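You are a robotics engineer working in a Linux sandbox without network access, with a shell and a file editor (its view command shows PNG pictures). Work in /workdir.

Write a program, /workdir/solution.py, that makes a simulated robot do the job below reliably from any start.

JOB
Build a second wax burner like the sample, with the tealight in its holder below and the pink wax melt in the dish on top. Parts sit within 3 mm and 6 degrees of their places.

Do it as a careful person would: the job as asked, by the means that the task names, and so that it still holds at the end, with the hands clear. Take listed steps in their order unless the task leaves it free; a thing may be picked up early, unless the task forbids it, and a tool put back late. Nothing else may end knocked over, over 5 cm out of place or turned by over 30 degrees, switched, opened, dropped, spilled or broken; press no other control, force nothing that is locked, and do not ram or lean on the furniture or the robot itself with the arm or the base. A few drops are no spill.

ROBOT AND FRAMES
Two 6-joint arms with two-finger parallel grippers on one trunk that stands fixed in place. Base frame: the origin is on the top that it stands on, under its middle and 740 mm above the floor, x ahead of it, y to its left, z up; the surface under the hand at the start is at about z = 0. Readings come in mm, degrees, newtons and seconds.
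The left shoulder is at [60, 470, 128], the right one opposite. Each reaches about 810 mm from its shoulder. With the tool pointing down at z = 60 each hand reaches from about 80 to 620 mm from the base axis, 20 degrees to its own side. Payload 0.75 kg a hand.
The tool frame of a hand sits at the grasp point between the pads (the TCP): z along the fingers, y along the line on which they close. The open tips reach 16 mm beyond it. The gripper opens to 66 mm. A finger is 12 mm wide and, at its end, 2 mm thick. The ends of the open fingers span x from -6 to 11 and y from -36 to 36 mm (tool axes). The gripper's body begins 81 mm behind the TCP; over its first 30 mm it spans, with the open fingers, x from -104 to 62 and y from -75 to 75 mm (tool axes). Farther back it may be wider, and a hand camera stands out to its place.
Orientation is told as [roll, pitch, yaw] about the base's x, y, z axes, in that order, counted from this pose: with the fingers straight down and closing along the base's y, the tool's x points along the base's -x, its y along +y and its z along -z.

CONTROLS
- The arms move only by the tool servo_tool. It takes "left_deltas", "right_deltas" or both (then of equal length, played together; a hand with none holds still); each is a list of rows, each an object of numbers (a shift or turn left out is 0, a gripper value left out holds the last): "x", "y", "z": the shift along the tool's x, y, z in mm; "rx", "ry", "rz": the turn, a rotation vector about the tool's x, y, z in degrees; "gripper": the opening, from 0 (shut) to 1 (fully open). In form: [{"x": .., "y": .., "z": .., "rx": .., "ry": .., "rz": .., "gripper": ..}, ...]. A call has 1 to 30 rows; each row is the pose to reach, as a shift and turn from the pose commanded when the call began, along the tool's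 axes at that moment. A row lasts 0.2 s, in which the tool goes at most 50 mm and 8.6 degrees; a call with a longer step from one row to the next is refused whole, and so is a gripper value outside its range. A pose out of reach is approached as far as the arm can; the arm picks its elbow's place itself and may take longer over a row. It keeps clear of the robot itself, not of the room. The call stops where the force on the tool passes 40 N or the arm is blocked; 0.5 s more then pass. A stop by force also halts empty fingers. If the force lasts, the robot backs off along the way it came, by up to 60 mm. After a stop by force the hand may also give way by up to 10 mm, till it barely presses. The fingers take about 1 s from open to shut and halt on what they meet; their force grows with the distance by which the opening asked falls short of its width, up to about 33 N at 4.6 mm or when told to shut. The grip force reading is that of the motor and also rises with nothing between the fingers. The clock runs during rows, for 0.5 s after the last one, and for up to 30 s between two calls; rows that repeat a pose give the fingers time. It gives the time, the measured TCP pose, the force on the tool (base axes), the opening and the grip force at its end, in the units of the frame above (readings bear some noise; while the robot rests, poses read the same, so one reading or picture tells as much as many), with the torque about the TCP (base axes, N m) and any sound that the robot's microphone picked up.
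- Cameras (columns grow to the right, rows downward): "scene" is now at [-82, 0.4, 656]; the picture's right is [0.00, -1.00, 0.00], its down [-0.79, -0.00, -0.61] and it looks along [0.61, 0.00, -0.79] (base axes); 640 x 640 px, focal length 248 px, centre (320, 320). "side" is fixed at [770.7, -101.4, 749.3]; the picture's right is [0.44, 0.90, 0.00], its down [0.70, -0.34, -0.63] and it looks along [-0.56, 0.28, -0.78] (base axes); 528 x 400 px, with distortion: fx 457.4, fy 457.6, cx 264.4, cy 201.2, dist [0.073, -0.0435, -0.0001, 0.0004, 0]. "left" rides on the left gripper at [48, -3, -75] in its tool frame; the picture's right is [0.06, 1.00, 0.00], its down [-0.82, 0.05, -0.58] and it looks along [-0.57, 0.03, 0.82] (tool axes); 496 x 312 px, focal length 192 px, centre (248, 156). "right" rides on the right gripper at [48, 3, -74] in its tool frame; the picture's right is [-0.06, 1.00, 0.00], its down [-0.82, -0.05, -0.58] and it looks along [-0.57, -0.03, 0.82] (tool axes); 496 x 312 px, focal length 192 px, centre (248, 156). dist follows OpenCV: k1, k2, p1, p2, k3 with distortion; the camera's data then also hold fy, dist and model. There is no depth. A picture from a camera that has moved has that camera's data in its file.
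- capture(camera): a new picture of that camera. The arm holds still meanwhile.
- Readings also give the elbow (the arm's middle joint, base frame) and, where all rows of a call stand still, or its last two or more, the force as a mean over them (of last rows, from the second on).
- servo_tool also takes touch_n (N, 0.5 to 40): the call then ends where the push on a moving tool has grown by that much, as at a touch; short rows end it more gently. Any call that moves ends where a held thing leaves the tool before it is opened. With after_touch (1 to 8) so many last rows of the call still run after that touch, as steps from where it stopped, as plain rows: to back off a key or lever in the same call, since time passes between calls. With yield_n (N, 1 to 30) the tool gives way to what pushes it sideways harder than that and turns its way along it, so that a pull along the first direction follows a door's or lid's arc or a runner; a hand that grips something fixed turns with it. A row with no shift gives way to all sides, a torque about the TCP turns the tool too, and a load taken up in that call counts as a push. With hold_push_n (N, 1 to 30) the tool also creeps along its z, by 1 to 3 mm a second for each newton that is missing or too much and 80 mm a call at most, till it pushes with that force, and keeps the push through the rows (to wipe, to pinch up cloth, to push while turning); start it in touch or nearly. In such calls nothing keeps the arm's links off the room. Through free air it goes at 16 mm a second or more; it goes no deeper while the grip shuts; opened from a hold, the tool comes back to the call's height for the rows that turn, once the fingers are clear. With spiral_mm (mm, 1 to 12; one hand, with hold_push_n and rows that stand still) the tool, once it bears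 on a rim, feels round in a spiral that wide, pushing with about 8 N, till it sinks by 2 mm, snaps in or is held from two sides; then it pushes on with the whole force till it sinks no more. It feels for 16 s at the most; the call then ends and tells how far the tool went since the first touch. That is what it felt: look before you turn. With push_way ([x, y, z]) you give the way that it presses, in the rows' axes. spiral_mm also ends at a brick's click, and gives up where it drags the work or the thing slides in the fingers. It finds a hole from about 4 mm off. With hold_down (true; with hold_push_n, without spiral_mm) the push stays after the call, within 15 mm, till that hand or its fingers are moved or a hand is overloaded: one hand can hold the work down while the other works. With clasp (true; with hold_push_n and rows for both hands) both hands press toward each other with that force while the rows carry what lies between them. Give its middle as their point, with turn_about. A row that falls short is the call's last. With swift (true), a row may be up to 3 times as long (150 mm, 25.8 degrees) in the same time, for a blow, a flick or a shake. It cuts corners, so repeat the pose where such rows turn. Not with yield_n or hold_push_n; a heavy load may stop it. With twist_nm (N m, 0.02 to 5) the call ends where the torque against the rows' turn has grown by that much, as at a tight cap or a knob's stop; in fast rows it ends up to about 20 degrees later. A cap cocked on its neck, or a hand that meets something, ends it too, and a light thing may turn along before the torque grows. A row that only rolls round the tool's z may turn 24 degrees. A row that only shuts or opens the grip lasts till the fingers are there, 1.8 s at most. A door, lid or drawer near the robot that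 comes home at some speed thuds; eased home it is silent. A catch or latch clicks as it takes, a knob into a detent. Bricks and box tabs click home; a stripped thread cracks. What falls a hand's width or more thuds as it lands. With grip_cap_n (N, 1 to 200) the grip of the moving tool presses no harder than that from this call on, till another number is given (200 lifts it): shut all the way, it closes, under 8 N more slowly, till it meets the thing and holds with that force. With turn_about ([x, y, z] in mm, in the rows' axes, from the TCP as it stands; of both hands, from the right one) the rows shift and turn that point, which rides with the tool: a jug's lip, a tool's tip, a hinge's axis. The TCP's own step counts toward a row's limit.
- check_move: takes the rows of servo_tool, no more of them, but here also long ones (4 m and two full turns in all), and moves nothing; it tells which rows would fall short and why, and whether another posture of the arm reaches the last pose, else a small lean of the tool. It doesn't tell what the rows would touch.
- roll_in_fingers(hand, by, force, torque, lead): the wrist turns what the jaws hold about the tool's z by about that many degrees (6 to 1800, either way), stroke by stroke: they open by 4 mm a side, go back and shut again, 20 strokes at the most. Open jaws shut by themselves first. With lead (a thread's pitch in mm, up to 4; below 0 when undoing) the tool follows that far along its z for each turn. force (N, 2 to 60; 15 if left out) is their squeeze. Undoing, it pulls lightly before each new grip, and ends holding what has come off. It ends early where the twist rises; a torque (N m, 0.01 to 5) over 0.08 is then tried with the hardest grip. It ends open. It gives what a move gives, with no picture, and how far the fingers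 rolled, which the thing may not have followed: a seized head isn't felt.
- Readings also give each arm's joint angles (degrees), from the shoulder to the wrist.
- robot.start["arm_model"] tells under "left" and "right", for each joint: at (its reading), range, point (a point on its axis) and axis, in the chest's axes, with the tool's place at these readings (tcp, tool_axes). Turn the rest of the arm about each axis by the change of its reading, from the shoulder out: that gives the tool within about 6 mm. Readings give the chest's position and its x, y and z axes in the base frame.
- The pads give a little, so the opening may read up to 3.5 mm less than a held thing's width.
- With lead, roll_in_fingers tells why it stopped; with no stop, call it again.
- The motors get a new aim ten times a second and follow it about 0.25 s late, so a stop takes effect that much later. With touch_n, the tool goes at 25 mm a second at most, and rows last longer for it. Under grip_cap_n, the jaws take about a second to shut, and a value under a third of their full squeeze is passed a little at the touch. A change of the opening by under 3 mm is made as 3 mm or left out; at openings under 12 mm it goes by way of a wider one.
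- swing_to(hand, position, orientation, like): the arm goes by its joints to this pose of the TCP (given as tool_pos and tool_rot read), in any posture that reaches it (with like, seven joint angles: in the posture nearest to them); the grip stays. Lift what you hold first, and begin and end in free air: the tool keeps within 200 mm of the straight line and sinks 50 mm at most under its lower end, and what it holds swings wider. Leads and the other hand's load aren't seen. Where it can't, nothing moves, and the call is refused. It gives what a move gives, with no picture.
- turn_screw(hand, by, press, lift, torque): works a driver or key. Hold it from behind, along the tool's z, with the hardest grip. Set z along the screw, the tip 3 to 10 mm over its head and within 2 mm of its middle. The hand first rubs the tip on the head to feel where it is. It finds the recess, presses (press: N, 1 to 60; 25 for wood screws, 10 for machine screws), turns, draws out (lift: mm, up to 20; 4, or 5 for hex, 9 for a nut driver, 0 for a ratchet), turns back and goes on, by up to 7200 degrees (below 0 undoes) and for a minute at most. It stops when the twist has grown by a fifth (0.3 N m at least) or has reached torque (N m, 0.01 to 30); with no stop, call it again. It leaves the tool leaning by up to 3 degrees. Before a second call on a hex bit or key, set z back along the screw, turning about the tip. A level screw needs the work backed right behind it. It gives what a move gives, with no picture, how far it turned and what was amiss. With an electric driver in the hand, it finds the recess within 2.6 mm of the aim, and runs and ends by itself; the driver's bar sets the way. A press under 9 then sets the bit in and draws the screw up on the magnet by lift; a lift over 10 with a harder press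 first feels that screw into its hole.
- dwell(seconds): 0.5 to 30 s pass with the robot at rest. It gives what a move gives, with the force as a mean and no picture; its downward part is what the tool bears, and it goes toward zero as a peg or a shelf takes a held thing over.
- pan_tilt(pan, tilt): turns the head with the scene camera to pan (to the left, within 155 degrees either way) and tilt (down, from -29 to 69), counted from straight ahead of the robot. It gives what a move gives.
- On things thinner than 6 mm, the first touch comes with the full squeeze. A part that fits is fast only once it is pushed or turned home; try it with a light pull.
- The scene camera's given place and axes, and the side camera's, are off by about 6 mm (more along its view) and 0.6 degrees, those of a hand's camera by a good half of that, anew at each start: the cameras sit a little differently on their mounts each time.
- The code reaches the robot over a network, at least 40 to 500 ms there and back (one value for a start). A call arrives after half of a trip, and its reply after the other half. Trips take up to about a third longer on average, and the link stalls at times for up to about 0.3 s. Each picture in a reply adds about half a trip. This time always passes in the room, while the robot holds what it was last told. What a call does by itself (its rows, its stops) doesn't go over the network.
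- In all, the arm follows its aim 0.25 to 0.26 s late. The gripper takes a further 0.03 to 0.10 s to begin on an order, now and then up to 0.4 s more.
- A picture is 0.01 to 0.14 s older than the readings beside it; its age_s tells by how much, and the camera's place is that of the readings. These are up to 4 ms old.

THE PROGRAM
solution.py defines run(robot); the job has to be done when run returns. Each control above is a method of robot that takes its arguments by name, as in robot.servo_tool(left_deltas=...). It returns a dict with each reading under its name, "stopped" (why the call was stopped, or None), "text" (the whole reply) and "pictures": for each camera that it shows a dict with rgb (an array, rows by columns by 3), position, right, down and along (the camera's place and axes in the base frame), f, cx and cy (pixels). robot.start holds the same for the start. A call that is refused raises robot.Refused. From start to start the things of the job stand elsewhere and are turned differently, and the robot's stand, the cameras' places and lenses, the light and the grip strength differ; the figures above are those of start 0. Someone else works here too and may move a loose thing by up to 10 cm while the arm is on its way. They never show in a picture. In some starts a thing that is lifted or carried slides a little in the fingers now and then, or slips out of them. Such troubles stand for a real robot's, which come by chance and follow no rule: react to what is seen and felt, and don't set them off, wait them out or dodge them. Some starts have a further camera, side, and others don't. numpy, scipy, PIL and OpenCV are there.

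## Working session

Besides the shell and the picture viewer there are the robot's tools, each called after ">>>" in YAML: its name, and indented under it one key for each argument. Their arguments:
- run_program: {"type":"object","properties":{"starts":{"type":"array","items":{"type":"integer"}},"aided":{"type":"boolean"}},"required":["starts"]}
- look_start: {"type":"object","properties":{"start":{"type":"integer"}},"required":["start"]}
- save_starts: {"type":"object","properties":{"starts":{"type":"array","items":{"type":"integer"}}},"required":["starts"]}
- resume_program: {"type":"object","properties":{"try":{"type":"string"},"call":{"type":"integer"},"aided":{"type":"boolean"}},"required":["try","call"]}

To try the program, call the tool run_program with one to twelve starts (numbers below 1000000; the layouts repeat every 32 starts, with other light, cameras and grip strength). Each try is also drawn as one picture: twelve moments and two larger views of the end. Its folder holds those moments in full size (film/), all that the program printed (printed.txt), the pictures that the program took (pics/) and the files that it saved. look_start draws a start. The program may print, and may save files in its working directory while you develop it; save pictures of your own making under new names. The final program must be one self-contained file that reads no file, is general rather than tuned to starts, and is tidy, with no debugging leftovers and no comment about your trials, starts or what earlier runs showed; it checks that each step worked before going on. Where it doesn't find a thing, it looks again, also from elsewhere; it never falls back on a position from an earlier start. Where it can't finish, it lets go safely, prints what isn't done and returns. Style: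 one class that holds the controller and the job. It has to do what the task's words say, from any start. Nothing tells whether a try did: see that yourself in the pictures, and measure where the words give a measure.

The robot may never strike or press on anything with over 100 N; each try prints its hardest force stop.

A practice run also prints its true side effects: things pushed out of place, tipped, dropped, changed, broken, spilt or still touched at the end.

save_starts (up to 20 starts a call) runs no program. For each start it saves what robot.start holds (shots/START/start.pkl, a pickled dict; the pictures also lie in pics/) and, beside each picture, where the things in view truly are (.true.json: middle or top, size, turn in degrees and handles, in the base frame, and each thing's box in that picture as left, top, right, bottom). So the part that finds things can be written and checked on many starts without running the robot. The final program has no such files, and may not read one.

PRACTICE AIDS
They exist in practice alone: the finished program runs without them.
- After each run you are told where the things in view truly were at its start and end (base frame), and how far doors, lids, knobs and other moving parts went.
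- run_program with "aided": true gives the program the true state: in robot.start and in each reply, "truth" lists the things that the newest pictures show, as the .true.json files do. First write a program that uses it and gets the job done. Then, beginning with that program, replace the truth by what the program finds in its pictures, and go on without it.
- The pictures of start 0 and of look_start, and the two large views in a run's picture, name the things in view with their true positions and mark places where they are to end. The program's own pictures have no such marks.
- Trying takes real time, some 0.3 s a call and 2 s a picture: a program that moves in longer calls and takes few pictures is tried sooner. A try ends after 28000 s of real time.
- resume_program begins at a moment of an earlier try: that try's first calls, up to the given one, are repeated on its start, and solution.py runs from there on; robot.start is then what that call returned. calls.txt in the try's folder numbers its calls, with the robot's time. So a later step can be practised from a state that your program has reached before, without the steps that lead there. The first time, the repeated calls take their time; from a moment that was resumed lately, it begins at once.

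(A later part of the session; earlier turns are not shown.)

```bash
cd /workdir && cat src/c_arm.py src/d_job.py
```

```text
# ---------------------------------------------------------------- arms

JOINTS = [0, 1, 3, 4, 5, 6]
OPEN = 66.0
PAD = np.array([3.5, 0, 12])
EASY_POSTURE = np.array([0.0, 20, 90, 0, 70, 0])
JOINT_SLACK = np.array([0.33, 0.55, 0.4, 0.15, 0.15, 0.33])
SCATTER = np.array([0.07, 0.12, 0.22, 0.1, 0.2, 0.1])
# An arm's readings are off by a turn of each joint, a shift and turn of the room, a shift
# that rides with the tool, and a little play, which changes as the arm moves.
PLAY = np.array([0.7, 0.7, 0.7, 0.17, 0.17, 0.17])
ERROR_SPREAD = np.r_[0.8, 0.2, 0.35, 3.2, 1.9, 2.2, 10, 10, 2.5, 0.2, 0.2, 0.7, 2, 2, 3.5, PLAY]


def make_arm(name, start):
    model = start['arm_model'][name]
    root, home = frame(start['chest position']), frame(model['tcp'])
    root[:3, :3] = Rotation.from_matrix(np.transpose(start['chest axes'])).as_matrix()
    home[:3, :3] = Rotation.from_matrix(np.transpose(model['tool_axes'])).as_matrix()
    zero, axes, pivots, limits = (np.array(model[key], float)[JOINTS]
                                  for key in ('at', 'axis', 'point', 'range'))
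    limits += [2, -2]
    limits[2, 0] = 16
    return Record(name=name, root=root, home=home, zero=zero, axes=unit(axes), pivots=pivots,
                  limits=limits, joints=zero, order=zero, width=OPEN,
                  slack=np.c_[np.zeros(6), JOINT_SLACK],
                  slack_doubt=np.array([np.diag([0.5, 0.3 * s]) ** 2 for s in JOINT_SLACK]),
                  error=0 * ERROR_SPREAD, error_doubt=np.diag(ERROR_SPREAD ** 2), seen_at=zero,
                  mount=None, calibrated=False, load=None, parked=False)


def chain(arm, joints):
    """The tool's pose as the motors would read it, and its Jacobian."""
    pose, axes, pivots = arm.root, np.zeros((6, 3)), np.zeros((6, 3))
    for index, (axis, pivot) in enumerate(zip(arm.axes, arm.pivots)):
        axes[index], pivots[index] = pose[:3, :3] @ axis, carry(pose, pivot)
        link = frame(turn=axis * (joints[index] - arm.zero[index]))
        link[:3, 3] = pivot - link[:3, :3] @ pivot
        pose = pose @ link
    pose = pose @ arm.home
    return pose, np.c_[np.radians(np.cross(axes, pose[:3, 3] - pivots)), axes].T


def error_map(pose, jacobian):
    room = np.eye(6)
    room[:3, 3:] = np.radians(np.cross(pose[:3, 3], np.eye(3)))
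    return np.hstack([jacobian, room, np.vstack([pose[:3, :3], np.zeros((3, 3))]), np.eye(6)])


def tool_at(arm, joints=None):
    """Where the tool truly is, by all that the pictures have told."""
    pose, jacobian = chain(arm, arm.joints if joints is None else joints)
    return nudge(pose, error_map(pose, jacobian) @ arm.error)


def shoulder_of(arm):
    return carry(arm.root, arm.pivots[1])


def shoulder_to_wrist(arm, tool):
    return carry(tool @ inverse(arm.home), arm.pivots[4]) - shoulder_of(arm)


def within_reach(arm, tool):
    longest = length(arm.pivots[[2, 4]] - arm.pivots[[1, 2]]).sum()
    return length(shoulder_to_wrist(arm, tool)) < longest + 25


def solve(arm, target, seed=None, as_read=False):
    """The joint angles that bring the tool to target, or None."""
    if not within_reach(arm, target):
        return None
    if seed is None:
        out = shoulder_to_wrist(arm, target) @ arm.root[:3, :3]
        seed = EASY_POSTURE - np.eye(6)[0] * np.degrees(np.arctan2(out[1], out[0]))
        pose = chain(arm, seed)[0]
        roll = gap(pose, aligned(target, pose[:3, 2]))[3:] @ pose[:3, 2]
        seed[5] = roll * np.sign(arm.axes[5] @ arm.home[:3, 2])
    joints = np.array(seed)
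    for _ in range(16):
        pose, jacobian = chain(arm, joints)
        miss = gap(pose if as_read else nudge(pose, error_map(pose, jacobian) @ arm.error), target)
        if np.abs(miss).max() < 0.01:
            return joints
        step = np.linalg.lstsq(jacobian, miss, rcond=1e-4)[0]
        joints = joints + step * min(1, 25 / np.abs(step).max())
        if not as_read:
            joints = np.clip(joints, *arm.limits.T)
    return None


def strain(arm, joints):
    """A cost that grows toward a stretched elbow and a wrist bent or rolled far."""
    if joints is None or joints[2] < 30 or joints[4] > arm.limits[4, 1] - 4 or abs(joints[5]) > 160:
        return np.inf
    return (0.7 * max(55 - joints[2], 0) + max(joints[4] - 112, 0) + 0.5 * max(30 - joints[4], 0)
            + 0.08 * abs(joints[5]) + 0.1 * abs(joints[3]))


def backed(tool, distance):
    return tool @ frame((0, 0, -distance))


def hand_clearance(tool, width, cloud):
    """Least distance from the hand to a cloud of points."""
    x, y, z = carry(inverse(tool), cloud[length(cloud - carry(tool, (0, 0, -90))) < 190]).T
    y, up = np.abs(y), 16 - z
    out = y - width / 2
    solids = [(-up, -out, 0.89 * (out - 2.5 - 0.5 * up), x - 10 - 0.2 * up,
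               0.93 * (-4 - 0.38 * up - x), out - 42),
              (45 - up, -out, out - 42, x - 22, -30 - x),
              (97 - up, up - 140, np.abs(x) - 33, y - 76),
              (97 - up, up - 165, x, -105 - x, y - 26),
              (79 - up, up - 135, 30 - x, x - 64, y - 17),
              (97 - up, np.hypot(x, y) - 52)]
    return min(np.max(sides, 0).min(initial=99) for sides in solids)


def hand_corners(tool, width):
    half = width / 2 + 2
    corners = [(-2, half, 16), (9, half, 17), (22, half + 40, -29), (-30, half + 40, -29),
               (70, 20, -58), (38, 82, -76), (-38, 82, -76), (-111, 30, -76)]
    return carry(tool, np.vstack([corners, np.multiply(corners, [1, -1, 1])]))


def skin(tubes, spacing=6):
    """Points on the walls and tops of tubes."""
    points = [np.zeros((0, 3))]
    for inner, outer, bottom, top in tubes:
        hoops = [(outer, z) for z in np.arange(top, bottom, -spacing)]
        hoops += [(radius, top) for radius in np.arange(inner, outer, 1.5 * spacing)]
        points += [spokes(int(6.3 * r / spacing) + 1) * r + UP * z for r, z in hoops]
    return np.vstack(points)


def slab(centre, half):
    low, high = np.subtract(centre[:2], half), np.add(centre[:2], half)
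    return np.array([(*spot, centre[2]) for spot in product(
        *(np.linspace(a, b, int((b - a) / 6) + 2) for a, b in zip(low, high)))])


SIGN = ((228, -42, 29), (45, 10))
FURNITURE = np.vstack([RIM[:, :3], *(slab(*block) for block in (*FITTINGS[:4], SIGN))])
HEAD_POST = skin([(0, 50, 0, 45), (0, 24, 45, 420)], 10)
ARM_FOOT = skin([(0, 115, 0, 25), (0, 65, 25, 170)], 10)


# ---------------------------------------------------------------- the job

# Doubt about a part's pose (three shifts, three turns) in different situations.
AT_REST = np.array([0.8, 0.8, 0, 0, 0, 0.6])
ROUGH = np.array([5, 5, 0, 0, 0, 6])
LEANING = np.array([1.5, 1.5, 0.5, 2.5, 2.5, 0.1])
UPRIGHT = np.array([0.3, 0.3, 0, 0.4, 0.4, 0])
SEATED = np.array([0.3, 0.3, 0, 0, 0, 0.1])
LET_GO = np.array([2, 2, 1.5, 2.5, 2.5, 2])
IN_HAND = np.array([1.2, 0.6, 1, 1, 2.5, 1])
SLID = np.array([4, 1, 4, 2, 10, 3])
MOST_STEPS = 16


class BurnerBuilder:
    """Controls both arms and builds the burner part by part."""

    def __init__(self, robot):
        self.robot = robot
        self.arms = [make_arm(name, robot.start) for name in ('left', 'right')]
        self.room, self.overview = np.eye(4), None
        self.take_readings(robot.start)
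        for arm in self.arms:
            camera = camera_pose(robot.start['pictures'][arm.name])
            arm.mount = inverse(chain(arm, arm.joints)[0]) @ camera
        self.board = thing('board', BOARD, frame())
        sample = [(BASE, (0, 0, 0)), (RING, (0, 0, 98)), (DISH, (0, 0, 96)), (MELT, (0, 0, 100))]
        sample += [(HOLDER, (0, 0, 13)), (TEALIGHT, (0, 0, 17))]
        sample += [(LEG, (*hole, 6)) for hole in HOLES]
        self.sample = [thing('sample', form, frame(np.add(SAMPLE_AT, at))) for form, at in sample]

        self.base = base = self.part('base', BASE, at=BASE_AT)
        base.built, base.spread = True, np.zeros(6)
        holder = self.part('holder', HOLDER, base, (0, 0, 13), depth=5, span=48, tips=(7, 11))
        tealight = self.part('tealight', TEALIGHT, holder, (0, 0, 4), depth=14, span=38,
                             tips=(8, 10.5), squeeze=18)
        legs = [self.part(f'leg {index + 1}', LEG, base, (*hole, 6), at, depth=12, span=13,
                          tips=(57,), spread=UPRIGHT)
                for index, (hole, at) in enumerate(zip(HOLES, LEGS_AT[::-1]))]
        ring = self.part('ring', RING, base, (0, 0, 98), RING_AT, depth=11, span=28.7,
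                         tips=(-3, 2), dip=20, fuss=1.5, after=[tealight, *legs])
        dish = self.part('dish', DISH, ring, (0, 0, -2), depth=12, span=58, tips=(14.5,))
        melt = self.part('melt', MELT, dish, (0, 0, 4), depth=22, span=38, tips=(10.5,),
                         squeeze=6, dip=3, fuss=3)
        self.parts = [holder, tealight, *legs, ring, dish, melt]

    @staticmethod
    def part(name, form, host=None, seat=(0, 0, 0), at=None, **traits):
        """A part that goes depth deep into its seat on host, after certain others. The fingers
        take it where it is span wide, with squeeze, their tips at one of the heights in tips.
        They may dip that far below the seat's rim. Fuss is the cost of leaning the hand there."""
        part = thing(name, form, at and frame(at), AT_REST)
        vars(part).update(host=host, seat=frame(seat), after=[], squeeze=200, dip=-1, fuss=0,
                          sighted=at is not None, not_at=[], steps=0, source=None, goal=None)
        vars(part).update(traits)
        return part

    # ------------------------------------------------------------ moving

    def take_readings(self, reply):
        """Takes the joint angles from the tool's pose, which reads finer than they do."""
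        for arm in self.arms:
            pose = frame(reply[arm.name + '_tool_pos'])
            angles = reply[arm.name + '_tool_rot']
            pose[:3, :3] = Rotation.from_euler('xyz', angles, degrees=True).as_matrix()
            coarse = np.array(reply[arm.name + '_joint angles'])[JOINTS]
            fine = solve(arm, self.room @ pose @ DOWN, coarse, as_read=True)
            arm.joints = coarse if fine is None or np.abs(fine - coarse).max() > 2 else fine
            arm.width = reply[arm.name + '_width']

    def send(self, arm, orders, width=None, **options):
        """Plays joint orders as tool rows. Returns why the robot stopped early, or None."""
        for first in range(0, len(orders), 30):
            origin = inverse(chain(arm, arm.order)[0])
            rows = []
            for order in orders[first:first + 30]:
                step = gap(np.eye(4), origin @ chain(arm, order)[0])
                rows.append(dict(zip(('x', 'y', 'z', 'rx', 'ry', 'rz'), step.tolist())))
                if width is not None:
                    rows[-1]['gripper'] = float(np.clip(width / OPEN, 0, 1))
            reply = self.robot.servo_tool(**{arm.name + '_deltas': rows}, **options)
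            self.take_readings(reply)
            arm.order = order
            if reply['stopped']:
                arm.order = arm.joints + arm.slack[:, 0]
                arm.slack_doubt[:, 0, 0] += 1
                return reply['stopped']
        return None

    def follow(self, arm, path, width=None, free=True):
        """Moves through joint angles, ordering each joint beyond its aim by the lag that
        friction gives it. After a move through free air that lag is learned anew, and it is
        taken back out of the order so that the joints do not creep on."""
        start, last, order = arm.joints, arm.joints, arm.order
        heading, orders = np.zeros(6), []
        for joints in path:
            moving = np.abs(joints - last) > 0.05
            heading = np.where(moving, np.sign(joints - last), heading)
            last = np.where(moving, joints, last)
            aim = joints + arm.slack[:, 0] + arm.slack[:, 1] * heading
            stride = gap(chain(arm, order)[0], chain(arm, aim)[0])
            pieces = int(max(length(stride[:3]) / 46, length(stride[3:]) / 8)) + 1
            orders += list(np.linspace(order, aim, pieces + 1)[1:])
            order = aim
        arm.parked = False
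        stopped = self.send(arm, [*orders, order, order - free * arm.slack[:, 1] * heading], width)
        self.feel_load(arm)
        if stopped:
            raise RuntimeError(f'the {arm.name} arm was stopped: {stopped}')
        for index in np.flatnonzero(heading * free):
            doubt, probe = arm.slack_doubt[index], np.array([1, heading[index]])
            doubt[0, 0] += 0.03 ** 2 + (0.004 * np.abs(arm.joints - start).sum()) ** 2
            gain = doubt @ probe / (probe @ doubt @ probe + SCATTER[index] ** 2)
            arm.slack[index] += gain * (order[index] - arm.joints[index] - probe @ arm.slack[index])
            doubt -= np.outer(gain, probe @ doubt)

    def line(self, arm, target, stride=12, width=None, free=True):
        """Moves the tool straight to target, stride mm a row, and ends gently."""
        start = tool_at(arm)
        step = gap(start, target)
        rows = int(max(length(step[:3]) / stride, length(step[3:]) / 4)) + 1
        path = [arm.joints]
        for share in np.r_[np.arange(1, rows), rows - 0.3, rows] / rows:
            path.append(solve(arm, nudge(start, step * share), path[-1]))
            if path[-1] is None:
                raise RuntimeError(f'the {arm.name} arm does not reach')
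        self.follow(arm, path[1:], width, free)

    def settle(self, arm, target, tolerance, point=PAD, tries=3):
        """Goes to target and corrects till this point of the tool is near enough."""
        for _ in range(tries):
            self.line(arm, target)
            miss = carry(tool_at(arm), point) - carry(target, point)
            if length(miss * [1, 1, 0.5]) < tolerance:
                break

    def grip(self, arm, width, squeeze=200):
        """Sets the opening while the arm holds still."""
        self.send(arm, [arm.order] * (5 if width < 1 else 2), width, grip_cap_n=squeeze)

    def obstacles(self, without=()):
        clouds = [FURNITURE, carry(self.room, HEAD_POST)]
        clouds += [ARM_FOOT + shoulder_of(arm) * [1, 1, 0] for arm in self.arms]
        for body in [self.base, *self.sample, *self.parts]:
            if body.pose is not None and not body.held and not any(body is b for b in without):
                clouds.append(carry(body.pose, skin(body.shape.tubes)))
        return np.vstack(clouds)

    @staticmethod
    def room_round(arm, tool, cloud):
        """Least distance from the hand and its load to the cloud and the ground."""
        corners = hand_corners(tool, arm.width)
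        least = hand_clearance(tool, arm.width, cloud)
        if arm.load is not None:
            form, pose = arm.load.shape, tool @ arm.load.pose
            points = carry(inverse(pose), cloud)
            sides = [length(points[:, :2]) - form.radius, -points[:, 2], points[:, 2] - form.height]
            least = min(least, np.max(sides, 0).min())
            corners = np.vstack([corners, carry(pose, spokes(8) * form.radius)])
        return min(least, (corners[:, 2] - ground_under(corners)).min())

    @staticmethod
    def lifted(arm, joints, height):
        """The posture raised to height, drawn toward the shoulder as far as that needs."""
        tool = tool_at(arm, joints)
        if tool[2, 3] >= height:
            return joints
        inward = unit((shoulder_of(arm) - tool[:3, 3]) * [1, 1, 0])
        for pull in range(0, 160, 20):
            found = solve(arm, frame(inward * pull + UP * (height - tool[2, 3])) @ tool, joints)
            if found is not None and found[2] > 26:
                return found
        return joints

    @staticmethod
    def sweep(arm, stations):
        """Joint angles along the stations, spaced for brisk rows with soft starts and ends."""
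        times = [0.0]
        for start, end in zip(stations, stations[1:]):
            poses = [chain(arm, joints)[0] for joints in np.linspace(start, end, 5)]
            steps = np.array([gap(a, b) for a, b in zip(poses, poses[1:])])
            rows = np.maximum(length(steps[:, :3]) / 22, length(steps[:, 3:]) / 4.8).sum()
            times.append(times[-1] + rows + 1e-6)
        share = np.linspace(0, 1, int(times[-1]) + 3)[1:]
        eased = times[-1] * share ** 2 * (3 - 2 * share)
        return np.array([np.interp(eased, times, joint) for joint in np.transpose(stations)]).T

    def travel(self, arm, target, width=None):
        """Goes to target by the lowest way that keeps clear of everything."""
        self.clear_view(arm)
        self.pass_over(arm, target, width)

    def pass_over(self, arm, target, width=None):
        goal = solve(arm, target)
        if goal is None:
            raise RuntimeError(f'the {arm.name} arm does not reach')
        cloud = self.obstacles()
        ends = [self.room_round(arm, tool, cloud) for tool in (tool_at(arm), target)]
        best = None
        for height in (0, 90, 115, 140, 165, 190, 215, 240, 270):
            path = self.sweep(arm, [arm.joints, self.lifted(arm, arm.joints, height),
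                                    self.lifted(arm, goal, height), goal])
            spare = 99
            for joints in path:
                tool = tool_at(arm, joints)
                wanted = min(25, *(room - 3 + 0.15 * length((tool - end)[:2, 3])
                                   for room, end in zip(ends, (tool_at(arm), target))))
                spare = min(spare, self.room_round(arm, tool, cloud) - wanted)
            if best is None or spare > best[0]:
                best = spare, path
            if spare >= 0:
                break
        self.follow(arm, best[1], width)

    def clear_view(self, but=None):
        for arm in self.arms:
            if arm is not but and not arm.parked:
                self.park(arm)

    def park(self, arm):
        """Takes a hand out to its own side, clear of the work and of the head's view."""
        shoulder = carry(inverse(self.room), shoulder_of(arm))
        self.pass_over(arm, self.room @ frame((shoulder[0] + 270, shoulder[1], 260)) @ DOWN)
        arm.parked = True
```

```bash
cd /workdir && cat src/e_job.py
```

```text
    # ------------------------------------------------------------ seeing

    def picture(self, camera):
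        return self.robot.capture(camera=camera)['pictures'][camera]

    def scenery(self, arm=None):
        """The bodies whose edges are fitted, and those that only hide things."""
        known = [part for part in (self.base, *self.parts) if part.pose is not None
                 and (not part.held or arm is not None and part is arm.load)]
        return ([self.board, *self.sample[:4], *(part for part in known if part.sighted)],
                [*self.sample[4:], *(part for part in known if not part.sighted)])

    def survey(self):
        """Finds the board with the head camera and makes its frame the working frame."""
        for arm in self.arms:
            self.follow(arm, self.sweep(arm, [arm.joints, self.lifted(arm, arm.joints, 260)]), OPEN)
            self.park(arm)
        for pan in (None, 0, 30, -30):
            if pan is not None:
                self.robot.pan_tilt(pan=pan, tilt=55)
            picture = self.picture('scene')
            boards = board_guesses(make_view(picture, camera_pose(picture), np.eye(4), None))
            views = [self.head_view(picture, inverse(board)) for board in boards]
            view = max(views, key=lambda view: view.hits, default=None)
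            if views and view.hits > max(200, 0.5 * view.samples):
                midway = frame(eye_of(view) / 2)
                level = aligned(camera_pose(picture) @ inverse(view.tool) @ midway, UP) @ inverse(midway)
                self.room, self.overview = inverse(raised(level, -level[2, 3])), view
                for arm in self.arms:
                    arm.root = self.room @ arm.root
                for part in sorted(self.parts, key=lambda part: -part.shape.radius):
                    if part.pose is None:
                        self.search(view, part)
                return
        raise RuntimeError('the kit board was not found')

    def head_view(self, picture, room):
        doubt = np.diag(np.square([12, 12, 10, 0.8, 0.8, 1.2]))
        view = make_view(picture, room @ camera_pose(picture), np.eye(4), doubt)
        return fit(view, *self.scenery())[0]

    def calibrate(self, arm):
        """Before an arm's first task: finds where its camera sits from the outline of the
        fingers, and its readings' error from above the board, where many edges show."""
        outward = (self.base.pose[:3, 3] - shoulder_of(arm)) * [1, 1, 0]
        yaw = np.degrees(np.arctan2(outward[1], outward[0]))
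        spot = shoulder_of(arm) * [1, 1, 0] + unit(outward) * min(length(outward), 440) + UP * 190
        self.travel(arm, frame(spot, (0, 0, yaw)) @ DOWN, OPEN)
        steps = [mount_error(self.robot.start['pictures'][arm.name], arm.mount,
                             self.robot.start[arm.name + '_width'])]
        for width in (40, OPEN):
            self.grip(arm, width)
            steps.append(mount_error(self.picture(arm.name), arm.mount, arm.width))
        arm.mount, arm.calibrated = nudge(arm.mount, np.median(steps, 0)), True
        self.look(arm)

    def look(self, arm):
        """Takes a picture with the hand and corrects the hand's pose and the parts' by it."""
        read, jacobian = chain(arm, arm.joints)
        since = gap(chain(arm, arm.seen_at)[0], read)
        kept = np.ones(len(ERROR_SPREAD))
        kept[-6:] = np.exp(-(length(since[:3]) + 3 * length(since[3:]) + 5) / 120)
        fresh = ERROR_SPREAD ** 2 * (1 - kept ** 2 + 0.003 * (1 - kept[-1]))
        arm.error, arm.seen_at = arm.error * kept, arm.joints
        arm.error_doubt = arm.error_doubt * np.outer(kept, kept) + np.diag(fresh)
        mapping = error_map(read, jacobian)
        doubt = mapping @ arm.error_doubt @ mapping.T
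        bodies, screens = self.scenery(arm)
        start = make_view(self.picture(arm.name), tool_at(arm), arm.mount, doubt, arm.width)
        view, fitted = best_fit(start, bodies, screens)
        if view.hits > max(25, 0.3 * view.samples):
            gain = arm.error_doubt @ mapping.T @ np.linalg.inv(doubt)
            arm.error = arm.error + gain @ (gap(read, view.tool) - mapping @ arm.error)
            arm.error_doubt = arm.error_doubt - gain @ (doubt - view.doubt) @ gain.T
        view.tool = tool_at(arm)
        for body, found in zip(bodies, fitted):
            body.match, body.seen = found.match, found.seen
        whole = self.shows([body for body in bodies if body.built])
        for body, found in zip(bodies, fitted):
            if body.spread is not None and (whole if body.built else self.shows([body])):
                body.pose = rested(body.shape, found.pose) if body.spread is LEANING else found.pose
        return view

    @staticmethod
    def shows(bodies):
        """Whether the last picture showed these bodies where they are thought to be."""
        seen = sum(body.seen for body in bodies)
        return seen >= 20 and sum(body.seen * body.match for body in bodies) > 0.55 * seen

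    def resting_poses(self, view, part, point):
        """Ways in which a part could lie whose top shows at point: flat, over the board's edge,
        in its seat, or on something else."""
        eye, form = eye_of(view), part.shape
        foot = form.tubes[0][1]

        def on_ray(height):
            return eye + (point - eye) * (height - eye[2]) / (point[2] - eye[2])

        beyond, outward = board_edge(point)
        levels = [(0, ROUGH)] * int(beyond > foot - 12) + [(BOARD_TOP, ROUGH)] * int(beyond < 10)
        for other in (self.base, *self.parts) if view.width is not None else ():
            if other is not part and other.pose is not None and not other.held:
                top = carry(other.pose, UP * other.shape.height)
                if length(on_ray(top[2] + form.height) - UP * form.height - top) < other.shape.radius:
                    levels += [(top[2], ROUGH + LET_GO), (top[2] - 5, ROUGH + LET_GO)]
        for turn in (0, 30, 60, 90) if form.tint == 'wood' else (0,):
            for level, spread in levels:
                yield frame(on_ray(level + form.height) - UP * form.height, UP * turn), spread
            if -12 < beyond < foot + 10 and view.width is not None:
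                for lean in np.radians([13, 21, 29]):
                    axis = UP * np.cos(lean) + outward * np.sin(lean)
                    top = on_ray(foot * np.sin(lean) + form.height * axis[2])
                    yield aligned(frame(top - axis * form.height, UP * turn), axis), ROUGH + LEANING

    def search(self, view, part):
        """Looks for a part anywhere in a view. Returns whether it was found."""
        if part.shape is LEG:
            return False
        others = [body for body in sum(self.scenery(), []) if body is not part]
        near = view.width is not None
        best, best_score = None, 0.62 if near else 0.5
        steady = copy(view)
        steady.doubt = np.zeros((6, 6))
        guesses = [(self.seat_of(part), LET_GO)] if near and part.host.built else []
        for point in blobs(view, part.shape, 5):
            if near or all(length((point - spot)[:2]) > 25 for spot in part.not_at):
                guesses += self.resting_poses(view, part, point)
        for pose, spread in guesses:
            found = fit(steady, [thing(part.name, part.shape, pose, spread)], others)[1][0]
            grounded = spread[2] < 1
            if any(self.overlap(found, other) for other in (others if grounded else self.sample)):
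                continue
            leans = angle_between(found.pose[:3, 2], UP) > 7
            score = (0.65 * found.match * min(1, found.seen / (0.55 * len(part.shape.edges)))
                     + 0.35 * colour_share(view, found, others))
            score -= 0.03 * near * misfit(part.shape, found.pose) + 0.01 * leans if grounded else 0.04
            if score > best_score and (not grounded or leans == (spread is not ROUGH)):
                best, best_score = found, score
        if best is not None:
            part.pose, part.sighted, part.match, part.seen = best.pose, near, best.match, best.seen
            self.classify(part)
        return best is not None

    @staticmethod
    def overlap(body, other):
        """Whether a body lies within the outline of another one that stands on the ground."""
        apart = length((body.pose - other.pose)[:2, 3])
        return other.shape.radius > 0 and apart < body.shape.radius + other.shape.radius - 8

    def classify(self, part):
        """Notes whether a part is in its seat, on the ground, or on something else."""
        if part.host.built:
            miss = gap(self.snapped(part, part.pose, self.seat_of(part)), part.pose)
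            part.built = (length(miss[:2]) < (8 if part.shape is MELT else 2.5)
                          and abs(miss[2]) < max(2.5, 0.35 * part.depth) and length(miss[3:]) < 5)
        if part.built:
            part.pose = raised(aligned(part.pose, UP), -miss[2])
            part.spread = UPRIGHT if part.shape is LEG else SEATED
        elif part.shape is LEG or part.pose[2, 3] > BOARD_TOP + 5:
            part.spread = LET_GO
        else:
            part.pose = rested(part.shape, part.pose)
            part.spread = AT_REST if part.pose[2, 2] > 0.999 else LEANING

    def lose(self, part):
        part.source, part.pose, part.sighted = part.pose, None, False

    def confirm(self, view, part):
        """Makes sure that a part is where it was thought to be, else finds it in the view."""
        if not (part.sighted and self.shows([part])) and not self.search(view, part):
            if not part.sighted:
                part.not_at.append(part.pose[:3, 3])
            self.lose(part)
            raise RuntimeError(f'the {part.name} is not where it was')

    def inspect(self, point, distance):
        """Points a hand at a place from some distance. Returns its view, or None."""
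        cloud, best = self.obstacles(), (np.inf, None, None)
        for arm, lean in product(self.arms, (0, 15, 30, 45, 58)):
            hold = frame(turn=(0, -lean, 0)) @ DOWN @ frame((0, 0, -distance))
            cost, tool = self.best_turn(arm, frame(point), hold, 30, OPEN, cloud, 0)
            cost += 0.5 * lean + 15 * arm.parked
            if cost < best[0]:
                best = cost, arm, tool
        _, arm, tool = best
        if arm is None:
            return None
        if not arm.calibrated:
            self.calibrate(arm)
        self.travel(arm, tool, OPEN)
        return self.look(arm)

    def sight(self, part):
        """Has a close look at a part that only the head has seen, and at its neighbours."""
        point = part.pose[:3, 3]
        view = self.inspect(point, 120) or self.inspect(point, 190)
        if view is None:
            self.lose(part)
            raise RuntimeError(f'no hand can look at the {part.name}')
        for other in sorted(self.parts, key=lambda other: -other.shape.radius):
            if other is not part and other.pose is not None and not other.sighted:
                if length(other.pose[:3, 3] - point) < 130:
                    self.search(view, other)
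        self.confirm(view, part)

    def find(self, part):
        """Looks for a missing part where it was last, with the head, then from many places."""
        last = np.zeros(3) if part.source is None else part.source[:3, 3] * [1, 1, 0]
        view = None if part.source is None else self.inspect(last, 200)
        if view is not None and self.search(view, part):
            return
        self.clear_view()
        for pan, tilt in ((0, 55), (35, 62), (-35, 62)):
            self.robot.pan_tilt(pan=pan, tilt=tilt)
            if self.search(self.head_view(self.picture('scene'), self.room), part):
                return
        places = ground_grid((-420, -130), (700, 270), 130.0, 0.0).reshape(-1, 3)
        for place in places[np.argsort(length(places - last))]:
            view = self.inspect(place, 200)
            if view is not None and self.search(view, part):
                return
        part.steps = MOST_STEPS
        raise RuntimeError(f'the {part.name} was not found')

    # ------------------------------------------------------------ planning

    @staticmethod
    def holds(part):
        """Ways to hold a part: a cost, the hand's lean and the tool's pose in the part's frame."""
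        for lean, (rank, tips) in product((0, 12, -12, 22, -22, 32, 42, 52), enumerate(part.tips)):
            tool = frame(turn=(0, -lean, 0)) @ DOWN @ frame(-PAD)
            tool = raised(tool, tips - carry(tool, FINGER[:2])[:, 2].min())
            cost = 0.6 * abs(lean) + max(lean - 32, 0) + 12 * rank
            if part.shape is RING:
                wall = frame(turn=(0, 0, 30)) @ frame((RING.radius - part.span / 2, 0, 0))
                for side in (90, -90):
                    yield cost, abs(lean), wall @ frame(turn=(0, 0, side)) @ tool
            else:
                yield cost, abs(lean), tool

    @staticmethod
    def opening(part):
        return min(OPEN, part.span + 20)

    @staticmethod
    def pitch(part):
        """The step between the turns about its axis that make no difference to a part."""
        return 120 if part.shape is RING else 15

    @staticmethod
    def best_turn(arm, pose, hold, pitch, width, cloud, rise):
        """The cost and the tool's pose for a hold on something at pose, at the best of its turns.
        The hand must be able to come to it and to rise from it."""
        outward = unit((pose[:3, 3] - shoulder_of(arm)) * [1, 1, 0])
        tools = [pose @ frame(turn=(0, 0, turn)) @ hold for turn in range(0, 360, pitch)]
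        best = np.inf, None
        for tool in sorted(tools, key=lambda tool: tool[:3, 0] @ outward):
            if 0.07 * angle_between(-tool[:3, 0] * [1, 1, 0], outward) > best[0]:
                break
            corners = hand_corners(tool, width)
            ground = (corners[:, 2] - ground_under(corners, 2)).min()
            if ground < 1.5 or not within_reach(arm, tool):
                continue
            near = cloud[cloud[:, 2] > corners[:, 2].min() - 2]
            ways = [tool, backed(tool, 20), backed(tool, 45), raised(tool, rise)]
            room = min(hand_clearance(way, width, near) for way in ways)
            cost = 2.5 * max(14 - room, 0) + 6 * max(5 - ground, 0) + 60 * max(0.8 + tool[2, 2], 0)
            if room > 1 and cost < best[0]:
                joints = solve(arm, tool)
                if joints is not None:
                    cost += max(strain(arm, solve(arm, way, joints)) for way in (tool, *ways[2:]))
                    if cost < best[0]:
                        best = cost, tool
        return best

    @staticmethod
    def seat_of(part):
        return aligned(part.host.pose, UP) @ part.seat

    @staticmethod
    def entry(part, hold, spot):
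        """How deep a held part has to go down, and how much of that it has to fall because
        the fingertips have no room."""
        if spot is not None:
            return 3, 0
        tips = carry(hold, np.vstack([finger_outline(part.span, side)[:2] for side in (-1, 1)]))
        return part.depth, float(np.clip(part.depth - tips[:, 2].min() - part.dip, 0, part.depth))

    def delivery(self, arm, part, hold, spot, cloud):
        """The cost and the tool's pose for letting a part go in its seat, or at a spot."""
        depth, fall = self.entry(part, hold, spot)
        goal = raised(self.seat_of(part), fall) if spot is None else spot
        return self.best_turn(arm, goal, hold, self.pitch(part), part.span + 8, cloud,
                              depth - fall + 15)

    def plan(self, part, start, spot=None):
        """The cheapest way for one arm to take a part from start to its seat (or to spot)."""
        cloud, best = self.obstacles([part]), Record(cost=np.inf, spot=spot)
        beside = self.obstacles([part, part.host if spot is None else None])
        for (cost, lean, hold), arm in product(self.holds(part), self.arms):
            cost += part.fuss * lean * (spot is None)
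            if cost < best.cost:
                extra, tool = self.best_turn(arm, start, hold, self.pitch(part), self.opening(part),
                                             cloud, part.depth + 20)
                cost += extra
            if cost < best.cost:
                cost += self.delivery(arm, part, hold, spot, beside)[0]
            if cost < best.cost:
                vars(best).update(cost=cost, arm=arm, tool=tool, hold=hold)
        return best

    def free_spots(self, part, first):
        """Bare, flat places with room all round, where arm first and the one nearest to the
        base reach with ease. Only the table between the board and the robot is trusted."""
        cloud, radius = self.obstacles([part]), part.shape.radius
        spots = ground_grid((-340, -260), (600, 540), 20.0, 0.0).reshape(-1, 3)
        spots[:, 2] = ground_under(spots)
        spots = spots[(np.abs(spots[:, 1]) < BOARD_HALF[1])
                      | (spots[:, 1] * (self.room[1, 3] - spots[:, 1]) > 0)]
        cost = 0.3 * length(spots - self.base.pose[:3, 3])
        for arm in (first, self.nearest_arm(self.base)):
            cost += np.maximum(np.abs(length((spots - shoulder_of(arm))[:, :2]) - 350) - 100, 0)
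        margin = np.where(cloud[:, 2] > BOARD_TOP + 1, 30, 10) + np.clip(cloud[:, 2] / 2 - 15, 0, 60)
        taken = []
        for spot in spots[np.argsort(cost)]:
            if ((length((cloud - spot)[:, :2]) - margin).min() > radius
                    and all(length(spot - other) > 45 for other in taken)
                    and (spot[2] > 0 or bare(self.overview, spot, radius + 25))):
                taken.append(spot)
                yield frame(spot)
                if len(taken) == 8:
                    return

    def nearest_arm(self, part):
        return min(self.arms, key=lambda arm: length(shoulder_of(arm) - part.pose[:3, 3]))

    def choose(self, part):
        """The plan for a part's next move: to its seat, or to a spot where a better hold or
        the other arm can take it. Its cost is infinite where there is none."""
        direct = self.plan(part, part.pose)
        if direct.cost > 55 and part.shape is not LEG:
            for spot in self.free_spots(part, self.nearest_arm(part)):
                first = self.plan(part, part.pose, spot)
                if first.cost < direct.cost - 10 and self.plan(part, spot).cost < direct.cost - 20:
                    return first
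        return direct

    # ------------------------------------------------------------ handling

    @staticmethod
    def snapped(part, pose, goal):
        """The goal, turned about its axis to be nearest to pose as far as the part allows."""
        turn = gap(goal, aligned(pose, goal[:3, 2]))[3:] @ goal[:3, 2]
        if part.shape is RING:
            turn = 120 * round(turn / 120)
        return goal @ frame(turn=(0, 0, turn))

    def pick(self, plan, part):
        """Takes a part and lifts it clear."""
        arm, planned = plan.arm, part.pose

        def aim(distance):
            turned = self.snapped(part, planned, part.pose)
            return backed(turned @ inverse(planned) @ plan.tool, distance)

        above = part.shape.height - part.tips[0] + 10
        self.travel(arm, aim(above + 22), self.opening(part))
        for distance in (above, 0, 0):
            try:
                self.confirm(self.look(arm), part)
                if length((part.pose - planned)[:3, 3]) > 12:
                    raise RuntimeError(f'the {part.name} has moved')
            except RuntimeError:
                self.line(arm, backed(plan.tool, above + 22))
                raise
            if length(gap(tool_at(arm), aim(distance))[:3]) > 1.8:
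                self.settle(arm, aim(distance), 1.3)
        self.grip(arm, 0, part.squeeze)
        if not -5 < arm.width - part.span < 2.5:
            self.grip(arm, self.opening(part))
            self.line(arm, aim(above + 22))
            raise RuntimeError(f'the fingers missed the {part.name}')
        tool = tool_at(arm)
        centred = gap(tool, aim(0))[:3] @ tool[:3, 1] * tool[:3, 1]
        part.source, part.goal = part.pose, plan.spot
        part.pose = inverse(tool) @ frame(-centred) @ part.pose
        part.held, part.spread, arm.load = True, IN_HAND, part
        self.line(arm, raised(tool, part.depth + 20), 6, free=False)
        self.check_load(arm)

    def feel_load(self, arm):
        """Notices by the opening where a load has left the fingers."""
        part = arm.load
        if part is not None and arm.width < part.span - 7:
            part.pose, part.held, arm.load = tool_at(arm) @ part.pose, False, None
            self.lose(part)
            raise RuntimeError(f'the {part.name} slipped out of the fingers')

    def check_load(self, arm):
        """Looks at what the hand holds, and finds it anew if it has slid in the fingers."""
        part = arm.load
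        view = self.look(arm)
        if part.match < 0.7:
            steady, guess = copy(view), copy(part)
            steady.doubt, guess.spread = np.zeros((6, 6)), SLID
            for turn in (0, 18, -18):
                guess.pose = frame(PAD, (0, turn, 0)) @ frame(-PAD) @ part.pose
                found = fit(steady, [guess])[1][0]
                if found.seen >= 20 and found.match > part.match + 0.08:
                    part.pose, part.match = found.pose, found.match

    def put(self, arm):
        """Brings the load to its seat or to a free spot, sets it down and lets go."""
        part = arm.load
        spots = [] if part.shape is LEG else self.free_spots(part, arm)
        for spot in chained([part.goal], spots, [part.source]):
            cloud = self.obstacles([part.host if spot is None else None])
            tool = self.delivery(arm, part, inverse(part.pose), spot, cloud)[1]
            if tool is not None:
                break
        else:
            raise RuntimeError(f'the {part.name} cannot be put down')

        def goal():
            return self.seat_of(part) if spot is None else spot

        def aim(height):
            turned = self.snapped(part, tool_at(arm) @ part.pose, goal())
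            return raised(turned, height) @ inverse(part.pose)

        def offset():
            return (tool_at(arm) @ part.pose - goal())[:3, 3]

        def line_up(height):
            for _ in range(4):
                self.settle(arm, aim(height), 1.0, part.pose[:3, 3])
                self.check_load(arm)
                if length(offset()[:2]) < (1.1 if spot is None else 5):
                    break

        depth, fall = self.entry(part, inverse(part.pose), spot)
        self.travel(arm, raised(tool, depth - fall + 15))
        self.check_load(arm)
        for _ in range(5):
            line_up(depth + 4)
            depth, fall = self.entry(part, inverse(part.pose), spot)
            self.line(arm, aim(fall if fall else -2), 3, free=False)
            self.check_load(arm)
            if spot is not None or offset()[2] < fall + 0.55 * (depth - fall):
                break
            self.line(arm, raised(tool_at(arm), depth + 6 - offset()[2]), 5, free=False)
        if spot is None and part.shape is MELT and length(offset()[:2]) > 1.1:
            line_up(fall)
        self.release(arm, self.snapped(part, tool_at(arm) @ part.pose, goal()), fall)
        self.judge(arm, part)

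    def release(self, arm, expected, fall):
        """Opens the fingers and draws back."""
        part = arm.load
        part.pose, part.held, part.spread, arm.load = expected, False, LET_GO, None
        self.grip(arm, min(OPEN, arm.width + 5 if fall else part.span + 8))
        tool = raised(tool_at(arm), 10)
        self.line(arm, tool, 5, free=False)
        self.line(arm, backed(tool, part.shape.height - part.tips[0] + 20))
        self.grip(arm, OPEN)

    def judge(self, arm, part):
        """Looks at how a part has come to lie, and notes whether it is in its seat."""
        self.confirm(self.look(arm), part)
        self.classify(part)

    # ------------------------------------------------------------ the order of work

    def advance(self):
        """Takes the next step of the work. Returns False where none is left."""
        for arm in self.arms:
            if arm.load is not None and arm.load.steps < MOST_STEPS + 3:
                arm.load.steps += 1
                self.put(arm)
                return True
        due = [part for part in self.parts if not part.built and part.steps < MOST_STEPS
               and not part.held and all(other.built for other in (part.host, *part.after))]
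        while due:
            part = due.pop(0)
            part.steps += 1
            if part.pose is None:
                self.find(part)
            elif not part.sighted:
                self.sight(part)
            elif (plan := self.choose(part)).cost == np.inf:
                due.sort(key=lambda other: length((other.pose - part.pose)[:2, 3]))
                continue
            elif not plan.arm.calibrated:
                self.calibrate(plan.arm)
            else:
                self.pick(plan, part)
            return True
        return False

    def run(self):
        try:
            self.survey()
        except (RuntimeError, self.robot.Refused) as trouble:
            print(f'Nothing is done: {trouble}')
            return
        while True:
            try:
                if not self.advance():
                    break
            except (RuntimeError, self.robot.Refused) as trouble:
                print(f'Trouble: {trouble}')
        self.clear_view()
        missing = [part.name for part in self.parts if not part.built]
        print('Not done: ' + ', '.join(missing) if missing else 'The burner is built.')


def run(robot):
    BurnerBuilder(robot).run()
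```

```bash
cd /workdir && cat dev/harness.py dev/show.py dev/l.sh dev/s.sh dev/m.py dev/z1.py dev/lib.py dev/ed.py; ls runs dev
```

```text
import pickle, time, traceback, sys, builtins
np.set_printoptions(precision=1,suppress=True,linewidth=220)
_LOG=[]; _NOTES=[]
def print(*a):
    s=' '.join(str(x) for x in a); _LOG.append(s)
    if s.startswith(('Trouble','Not','The burner','Traceback')): _NOTES.append(f'[{_R[0].n}]'+s.replace('Trouble: ',''))
_R=[None]
def _p6(T):
    z=T[:3,2]; return f'{T[:3,3]} ax({np.degrees(np.arcsin(np.clip(z[0],-1,1))):.1f},{np.degrees(np.arcsin(np.clip(z[1],-1,1))):.1f}) yaw {np.degrees(np.arctan2(T[1,0],T[0,0])):.1f}'
class _Rob:
    def __init__(s,r): s.r=r; s.start=r.start; s.Refused=r.Refused; s.n=0; s.last=r.start; s.log=[]; s.truth=None; _R[0]=s; s.first=r.start.get('truth')
    def __getattr__(s,k):
        def f(**a):
            try: o=getattr(s.r,k)(**a)
            finally: s.n+=1
            if k!='capture': s.last=o
            else: s.truth=o.get('truth')
            if o.get('stopped') or 'heard' in o.get('text','') or 'sound' in o.get('text',''): print('   !!',s.n,o.get('stopped'),[l for l in o['text'].split('\n') if 'heard' in l or 'sound' in l])
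            s.log.append((k,a,{x:y for x,y in o.items() if x!='pictures'}))
            return o
        return f
_TN={'holder':'tealight holder','tealight':'white tealight','leg':'brass leg','ring':'burner ring','dish':'melt dish','melt':'pink wax melt','base':'burner base'}
class Dev(BurnerBuilder):
    def __init__(s,robot):
        s.dump=[]; s.cur=None; s.K=None; super().__init__(_Rob(robot))
    def tr(s,name,near=None):
        T=s.robot.truth
        if not T: return None
        for t in T:
            if t['name']=='teal kit board': s.K=inverse(frame((*t['centre'][:2],0),(0,0,t['yaw'])))
        if s.K is None: return None
        c=[(carry(s.K,t['centre']),t.get('tilt')) for t in T if t['name']==_TN[name.split()[0]]]
        return min(c,key=lambda x:length(x[0]-near) if near is not None else 0) if c else None
    def picture(s,c):
        s.pic=super().picture(c); return s.pic
    def look(s,arm,*a,**k):
        t0=tool_at(arm); before=[copy(b) for b in s.scenery(arm)[0]]
        v=super().look(arm,*a,**k); B,S=s.scenery(arm)
        who=sys._getframe(1).f_code.co_name
        e=gap(chain(arm,arm.joints)[0],v.tool)
        print(f'  [{s.robot.n}] look {arm.name} {who} tool {v.tool[:3,3]} w {arm.width} corr {gap(t0,v.tool)} err {e} hits {v.hits}/{v.samples}', ' '.join(f'{b.name}:{b.match:.2f}/{b.seen}' for b in B if b.seen>15 and b.name not in('sample','board','rack')))
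        c=s.cur
        if c is not None and c.pose is not None and c.host is not None and c.host.pose is not None and not c.host.held and (not c.held or c is arm.load):
            P=pose_in(v,c); mid=carry(P,(0,0,{'tealight':11.5}.get(c.name,c.shape.height/2))); t=s.tr(c.name,mid); b=s.tr('base')
            print(f'        {c.name}', 'held '+_p6(DOWN@c.pose) if c.held else '', 'at',_p6(P),'seat miss',gap(s.snapped(c,P,s.seat_of(c)),P),'' if t is None else f'TRUE-est {t[0]-mid} tilt {t[1]}'+(f' base {b[0]-carry(s.base.pose,(0,0,9))}' if b else ''))
        im=overlay(v,B,S); cv2.putText(im,f'{s.robot.n} {who}',(4,610),0,.8,(0,255,255),2); cv2.imwrite(f'L{s.robot.n:03d}.jpg',im,[1,85])
        w=copy(v); w.rgb=None; w.tints=None; w.masked=None
        s.dump.append((s.robot.n,arm.name,who,w,t0,[(b.name,b.pose,b.spread,b.held,b.built) for b in before],[(b.name,b.pose,b.spread,b.held,b.built) for b in B]))
        return v
    def search(s,v,p,*a,**k):
        r=super().search(v,p,*a,**k); t=s.tr(p.name,p.pose[:3,3] if r else None)
        print('  search',p.name,r,_p6(p.pose) if r else '',f'{p.match:.2f}/{p.seen}','' if t is None else f'TRUE {t[0]} tilt {t[1]}'); return r
    def survey(s):
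        super().survey(); print('kit',_p6(inverse(s.room)))
    def calibrate(s,arm):
        print('== calibrate',arm.name,s.robot.n); super().calibrate(arm); print('  mount',arm.name,arm.mount[:3,3])
    def choose(s,p):
        t=time.time(); pl=super().choose(p)
        print(f'  plan {p.name}',pl.cost<np.inf and f'{pl.arm.name} cost {pl.cost:.0f} q {solve(pl.arm,pl.tool)} lean {angle_between(pl.hold[:3,2],-UP):.0f}','spot',None if pl.spot is None else pl.spot[:3,3],f'{time.time()-t:.1f}s'); return pl
    def head(s,what,p):
        s.cur=p; print(f'== {p.name} {what}',s.robot.n,s.robot.last['time'])
    def pick(s,plan,p): s.head('pick',p); super().pick(plan,p)
    def put(s,arm): s.head('put',arm.load); super().put(arm)
    def sight(s,p): s.head('sight',p); super().sight(p)
    def find(s,p): s.head('find',p); super().find(p)
    def judge(s,arm,p,*a,**k):
        r=super().judge(arm,p,*a,**k); print('  judged',p.name,'built' if p.built else 'loose'); return r
    def follow(s,arm,path,*a,**k):
        try: super().follow(arm,path,*a,**k)
        finally:
            if VERBOSE: print(f'  [{s.robot.n}] {sys._getframe(1).f_code.co_name}<{sys._getframe(2).f_code.co_name} n={len(path)} miss',gap(tool_at(arm,path[-1]),tool_at(arm)),'F',np.array(s.robot.last[arm.name+'_ft_force']),'w',arm.width)
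    def grip(s,arm,w,*a,**k):
        super().grip(arm,w,*a,**k); print(f'  [{s.robot.n}] grip {w:.0f} -> {arm.width} force',s.robot.last[arm.name+'_grip_force'])
    def advance(s):
        if s.robot.n>MAXCALLS: raise KeyboardInterrupt('too long')
        return super().advance()
VERBOSE=True; MAXCALLS=520
def run(robot):
    d=Dev(robot); t=time.process_time()
    try: d.run()
    except BaseException: print(traceback.format_exc())
    print('calls',d.robot.n,'time',d.robot.last['time'],'cpu',round(time.process_time()-t))
    open('log.txt','w').write('\n'.join(_LOG)+'\n')
    pickle.dump((d.dump,d.robot.log,d.room),open('dump.pkl','wb'))
    builtins.print((' | '.join(_NOTES))[-700:],_LOG[-1])
def overlay(view, bodies, screens=(), sc=2):
    im=cv2.resize(np.clip(view.rgb,0,255).astype(np.uint8)[...,::-1],None,fx=sc,fy=sc,interpolation=cv2.INTER_CUBIC)
    rows,owners=visible_edges(view,bodies,screens)
    if len(rows):
        px,n,_=edge_motion(view,bodies,rows,owners); off,st=edge_candidates(view,px,n,rows[:,9:12],3)
        met=(st*(np.abs(off)<1.1)).max(1)>0.1
        for u,m in zip(px,met):
            x,y=np.round((u+0.5)*sc-0.5).astype(int); im[max(y-(sc>2),0):y+1,max(x-(sc>2),0):x+1]=(0,255,0) if m else (0,0,255)
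            if sc<=2: im[y,min(x+1,im.shape[1]-1)]=(0,255,0) if m else (0,0,255)
    return im
#!/bin/bash
# l.sh run from to [pattern to drop]
d=$(ls -d /workdir/runs/$1 2>/dev/null || ls -d /workdir/runs/$1*|head -1)
awk -v a=$2 -v b=$3 '{ if (match($0,/^ +\[[0-9]+\]/)) {s=substr($0,RSTART,RLENGTH); gsub(/[^0-9]/,"",s); n=s+0} if(n>=a&&n<=b) print }' $d/log.txt | grep -vE "${4:-^zzz}" | sed -E 's/ err \[[^]]*\]//; s/ seat miss \[[^]]*\]//; s/ yaw [-0-9.]+//g; s/ +/ /g; s/\[ /[/g; s/ \]/]/g; s/-0\. /0 /g; s/ 0\. / 0 /g; s/line<//; s/pass_over<//' | cut -c1-${W:-200}
#!/bin/bash
# short log of a run: s.sh run [from part] 
d=$(ls -d /workdir/runs/$1*|head -1)
awk -v p="$2" -v q="$3" 'p==""||$0~"^== "p{f=1} q!=""&&$0~"^== "q{f=0} f' $d/log.txt | sed -E 's/ err \[[^]]*\]//; s/ +/ /g; s/\[ /[/g; s/ \]/]/g' | cut -c1-${W:-190}
# usage: m.py run n1 n2 ... [-c x,y,w,h] [-r] [-k cols] [-w width]  -> pics/z.png
import sys,glob,cv2; sys.path.insert(0,'/workdir')
from mont import mont
a=sys.argv[1:]; o={}
for k in ('-c','-k','-w'):
    if k in a: i=a.index(k); o[k]=a[i+1]; del a[i:i+2]
raw='-r' in a
if raw: a.remove('-r')
ims=[];lab=[]
for n in a:
    if not n.isdigit() or len(ims)==0 and 'd' not in o: o['d']=sorted(glob.glob(f'/workdir/runs/{n}*'))[0]; continue
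    d=o['d']; n=int(n)
    if raw:
        f=[x for x in glob.glob(f'{d}/pics/{n:03d}_*.png')][0]; im=cv2.resize(cv2.imread(f),None,fx=2,fy=2,interpolation=cv2.INTER_CUBIC)
    else: im=cv2.imread(f'{d}/L{n:03d}.jpg')
    if '-c' in o: x,y,w,h=[2*int(v) for v in o['-c'].split(',')]; im=im[y:y+h,x:x+w]
    ims.append(im); lab.append(n)
mont(ims,'/workdir/pics/z.png',int(o.get('-k',3)),int(o.get('-w',520)),lab)
from lib import *
# z1.py part half scale run n n run n ...
a=sys.argv[1:]; name,half,sc=a[0],int(a[1]),int(a[2]); ims=[];lab=[]
for x in a[3:]:
    if '_' in x: L=looks(x); r=x; continue
    v,B=L[int(x)]; b=named(B,name.replace('_',' ')); ims.append(zoom(v,B,b,half,sc)); lab.append(r[4:]+' '+x)
mont(ims,'/workdir/pics/z.png',min(len(ims),max(1,1700//(2*half*sc))),None,lab)
import sys,pickle,glob,json,time; sys.path[:0]=['/workdir','/workdir/dev']
exec(open('/workdir/dev/main.py').read()+open('/workdir/dev/show.py').read())
from mont import mont
np.set_printoptions(precision=2,suppress=True,linewidth=220)
FORM=dict(board=BOARD,rack=shape(),base=BASE,holder=HOLDER,tealight=TEALIGHT,leg=LEG,ring=RING,dish=DISH,melt=MELT)
class Fake:
    Refused=KeyError
    def __init__(s,st): s.start=st
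JOB=BurnerBuilder(Fake(pickle.load(open('/workdir/shots/0/start.pkl','rb'))))
def rundir(r): return sorted(glob.glob(f'/workdir/runs/{r}*'))[0]
def picfiles(r):
    d=rundir(r); fs=[f for f in sorted(glob.glob(d+'/pics/*.png'),key=lambda f:int(f.split('/')[-1].split('_')[0])) if '/000_' not in f]
    ns=[int(l.split()[0]) for l in open(d+'/calls.txt') if 'capture' in l]
    return dict(zip(ns,fs))
def looks(r,after=True):
    out={}; PF=picfiles(r)
    for n,h,who,w,t0,b0,b1 in pickle.load(open(rundir(r)+'/dump.pkl','rb'))[0]:
        if w.rgb is None: w.rgb=cv2.imread(PF[n])[...,::-1]
        v=make_view(dict(rgb=w.rgb,f=w.f,cx=w.centre[0]+.5,cy=w.centre[1]+.5),w.tool if after else t0,w.mount,np.diag(np.square([1.5,1.5,1.5,.4,.4,.4])),w.width)
        B=[];k=0
        for name,pose,spread,held,*bl in (b1 if after else b0):
            if name=='sample': B.append(copy(JOB.sample[k])); k+=1; continue
            b=thing(name,FORM[name.split()[0]],pose,spread); b.held=held; b.built=bool(bl and bl[0]); B.append(b)
        v.who=who; v.hand=h; out[n]=(v,B)
    return out
def named(B,n): return [b for b in B if b.name==n][0]
def zoom(v,B,b,half=60,sc=5,draw=True):
    im=overlay(v,B if draw else B[:1],JOB.sample[4:],sc); c=project(v,carry(pose_in(v,b),(0,0,b.shape.height*.7)))[0]
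    im=cv2.copyMakeBorder(im,*[half*sc]*4,0); x,y=(c*sc).astype(int); return im[max(y,0):max(y,0)+2*half*sc,max(x,0):max(x,0)+2*half*sc]
def sub(f,*pairs):
    p='/workdir/'+f; s=open(p).read()
    for a,b in zip(pairs[::2],pairs[1::2]):
        assert s.count(a)==1,(s.count(a),a)
        s=s.replace(a,b)
    open(p,'w').write(s)
def between(f,a,b,new):
    p='/workdir/'+f; s=open(p).read(); assert s.count(a)==1,(s.count(a),a); i=s.index(a); j=s.index(b,i+1) if b else len(s)
    open(p,'w').write(s[:i]+new+s[j:])
dev:
ba.py
ba2.py
c1.py
cams0.pkl
crop.py
e1.py
ed.py
explib.py
f1.py
h1.py
harness.py
j1.py
j2.py
k1.py
k2.py
k3.py
l.sh
lib.py
m.py
main.py
p1.py
p2.py
p3.py
pl.py
pl2.py
pl3.py
r1.py
s.sh
show.py
t1.py
t2.py
t3.py
t4.py
t5.py
t6.py
t7.py
t8.py
t9.py
truth.py
v1.py
v2.py
vis.py
z.py
z1.py

runs:
003_start6
004_start0
005_start0
006_start0
007_start0
008_start0
009_start0
010_start0
010_start1
010_start2
010_start3
011_start0
011_start1
011_start2
011_start3
011_start4
011_start5
012_start1
012_start10
012_start11
012_start12
012_start13
012_start14
012_start2
012_start5
012_start6
012_start7
012_start8
012_start9
```

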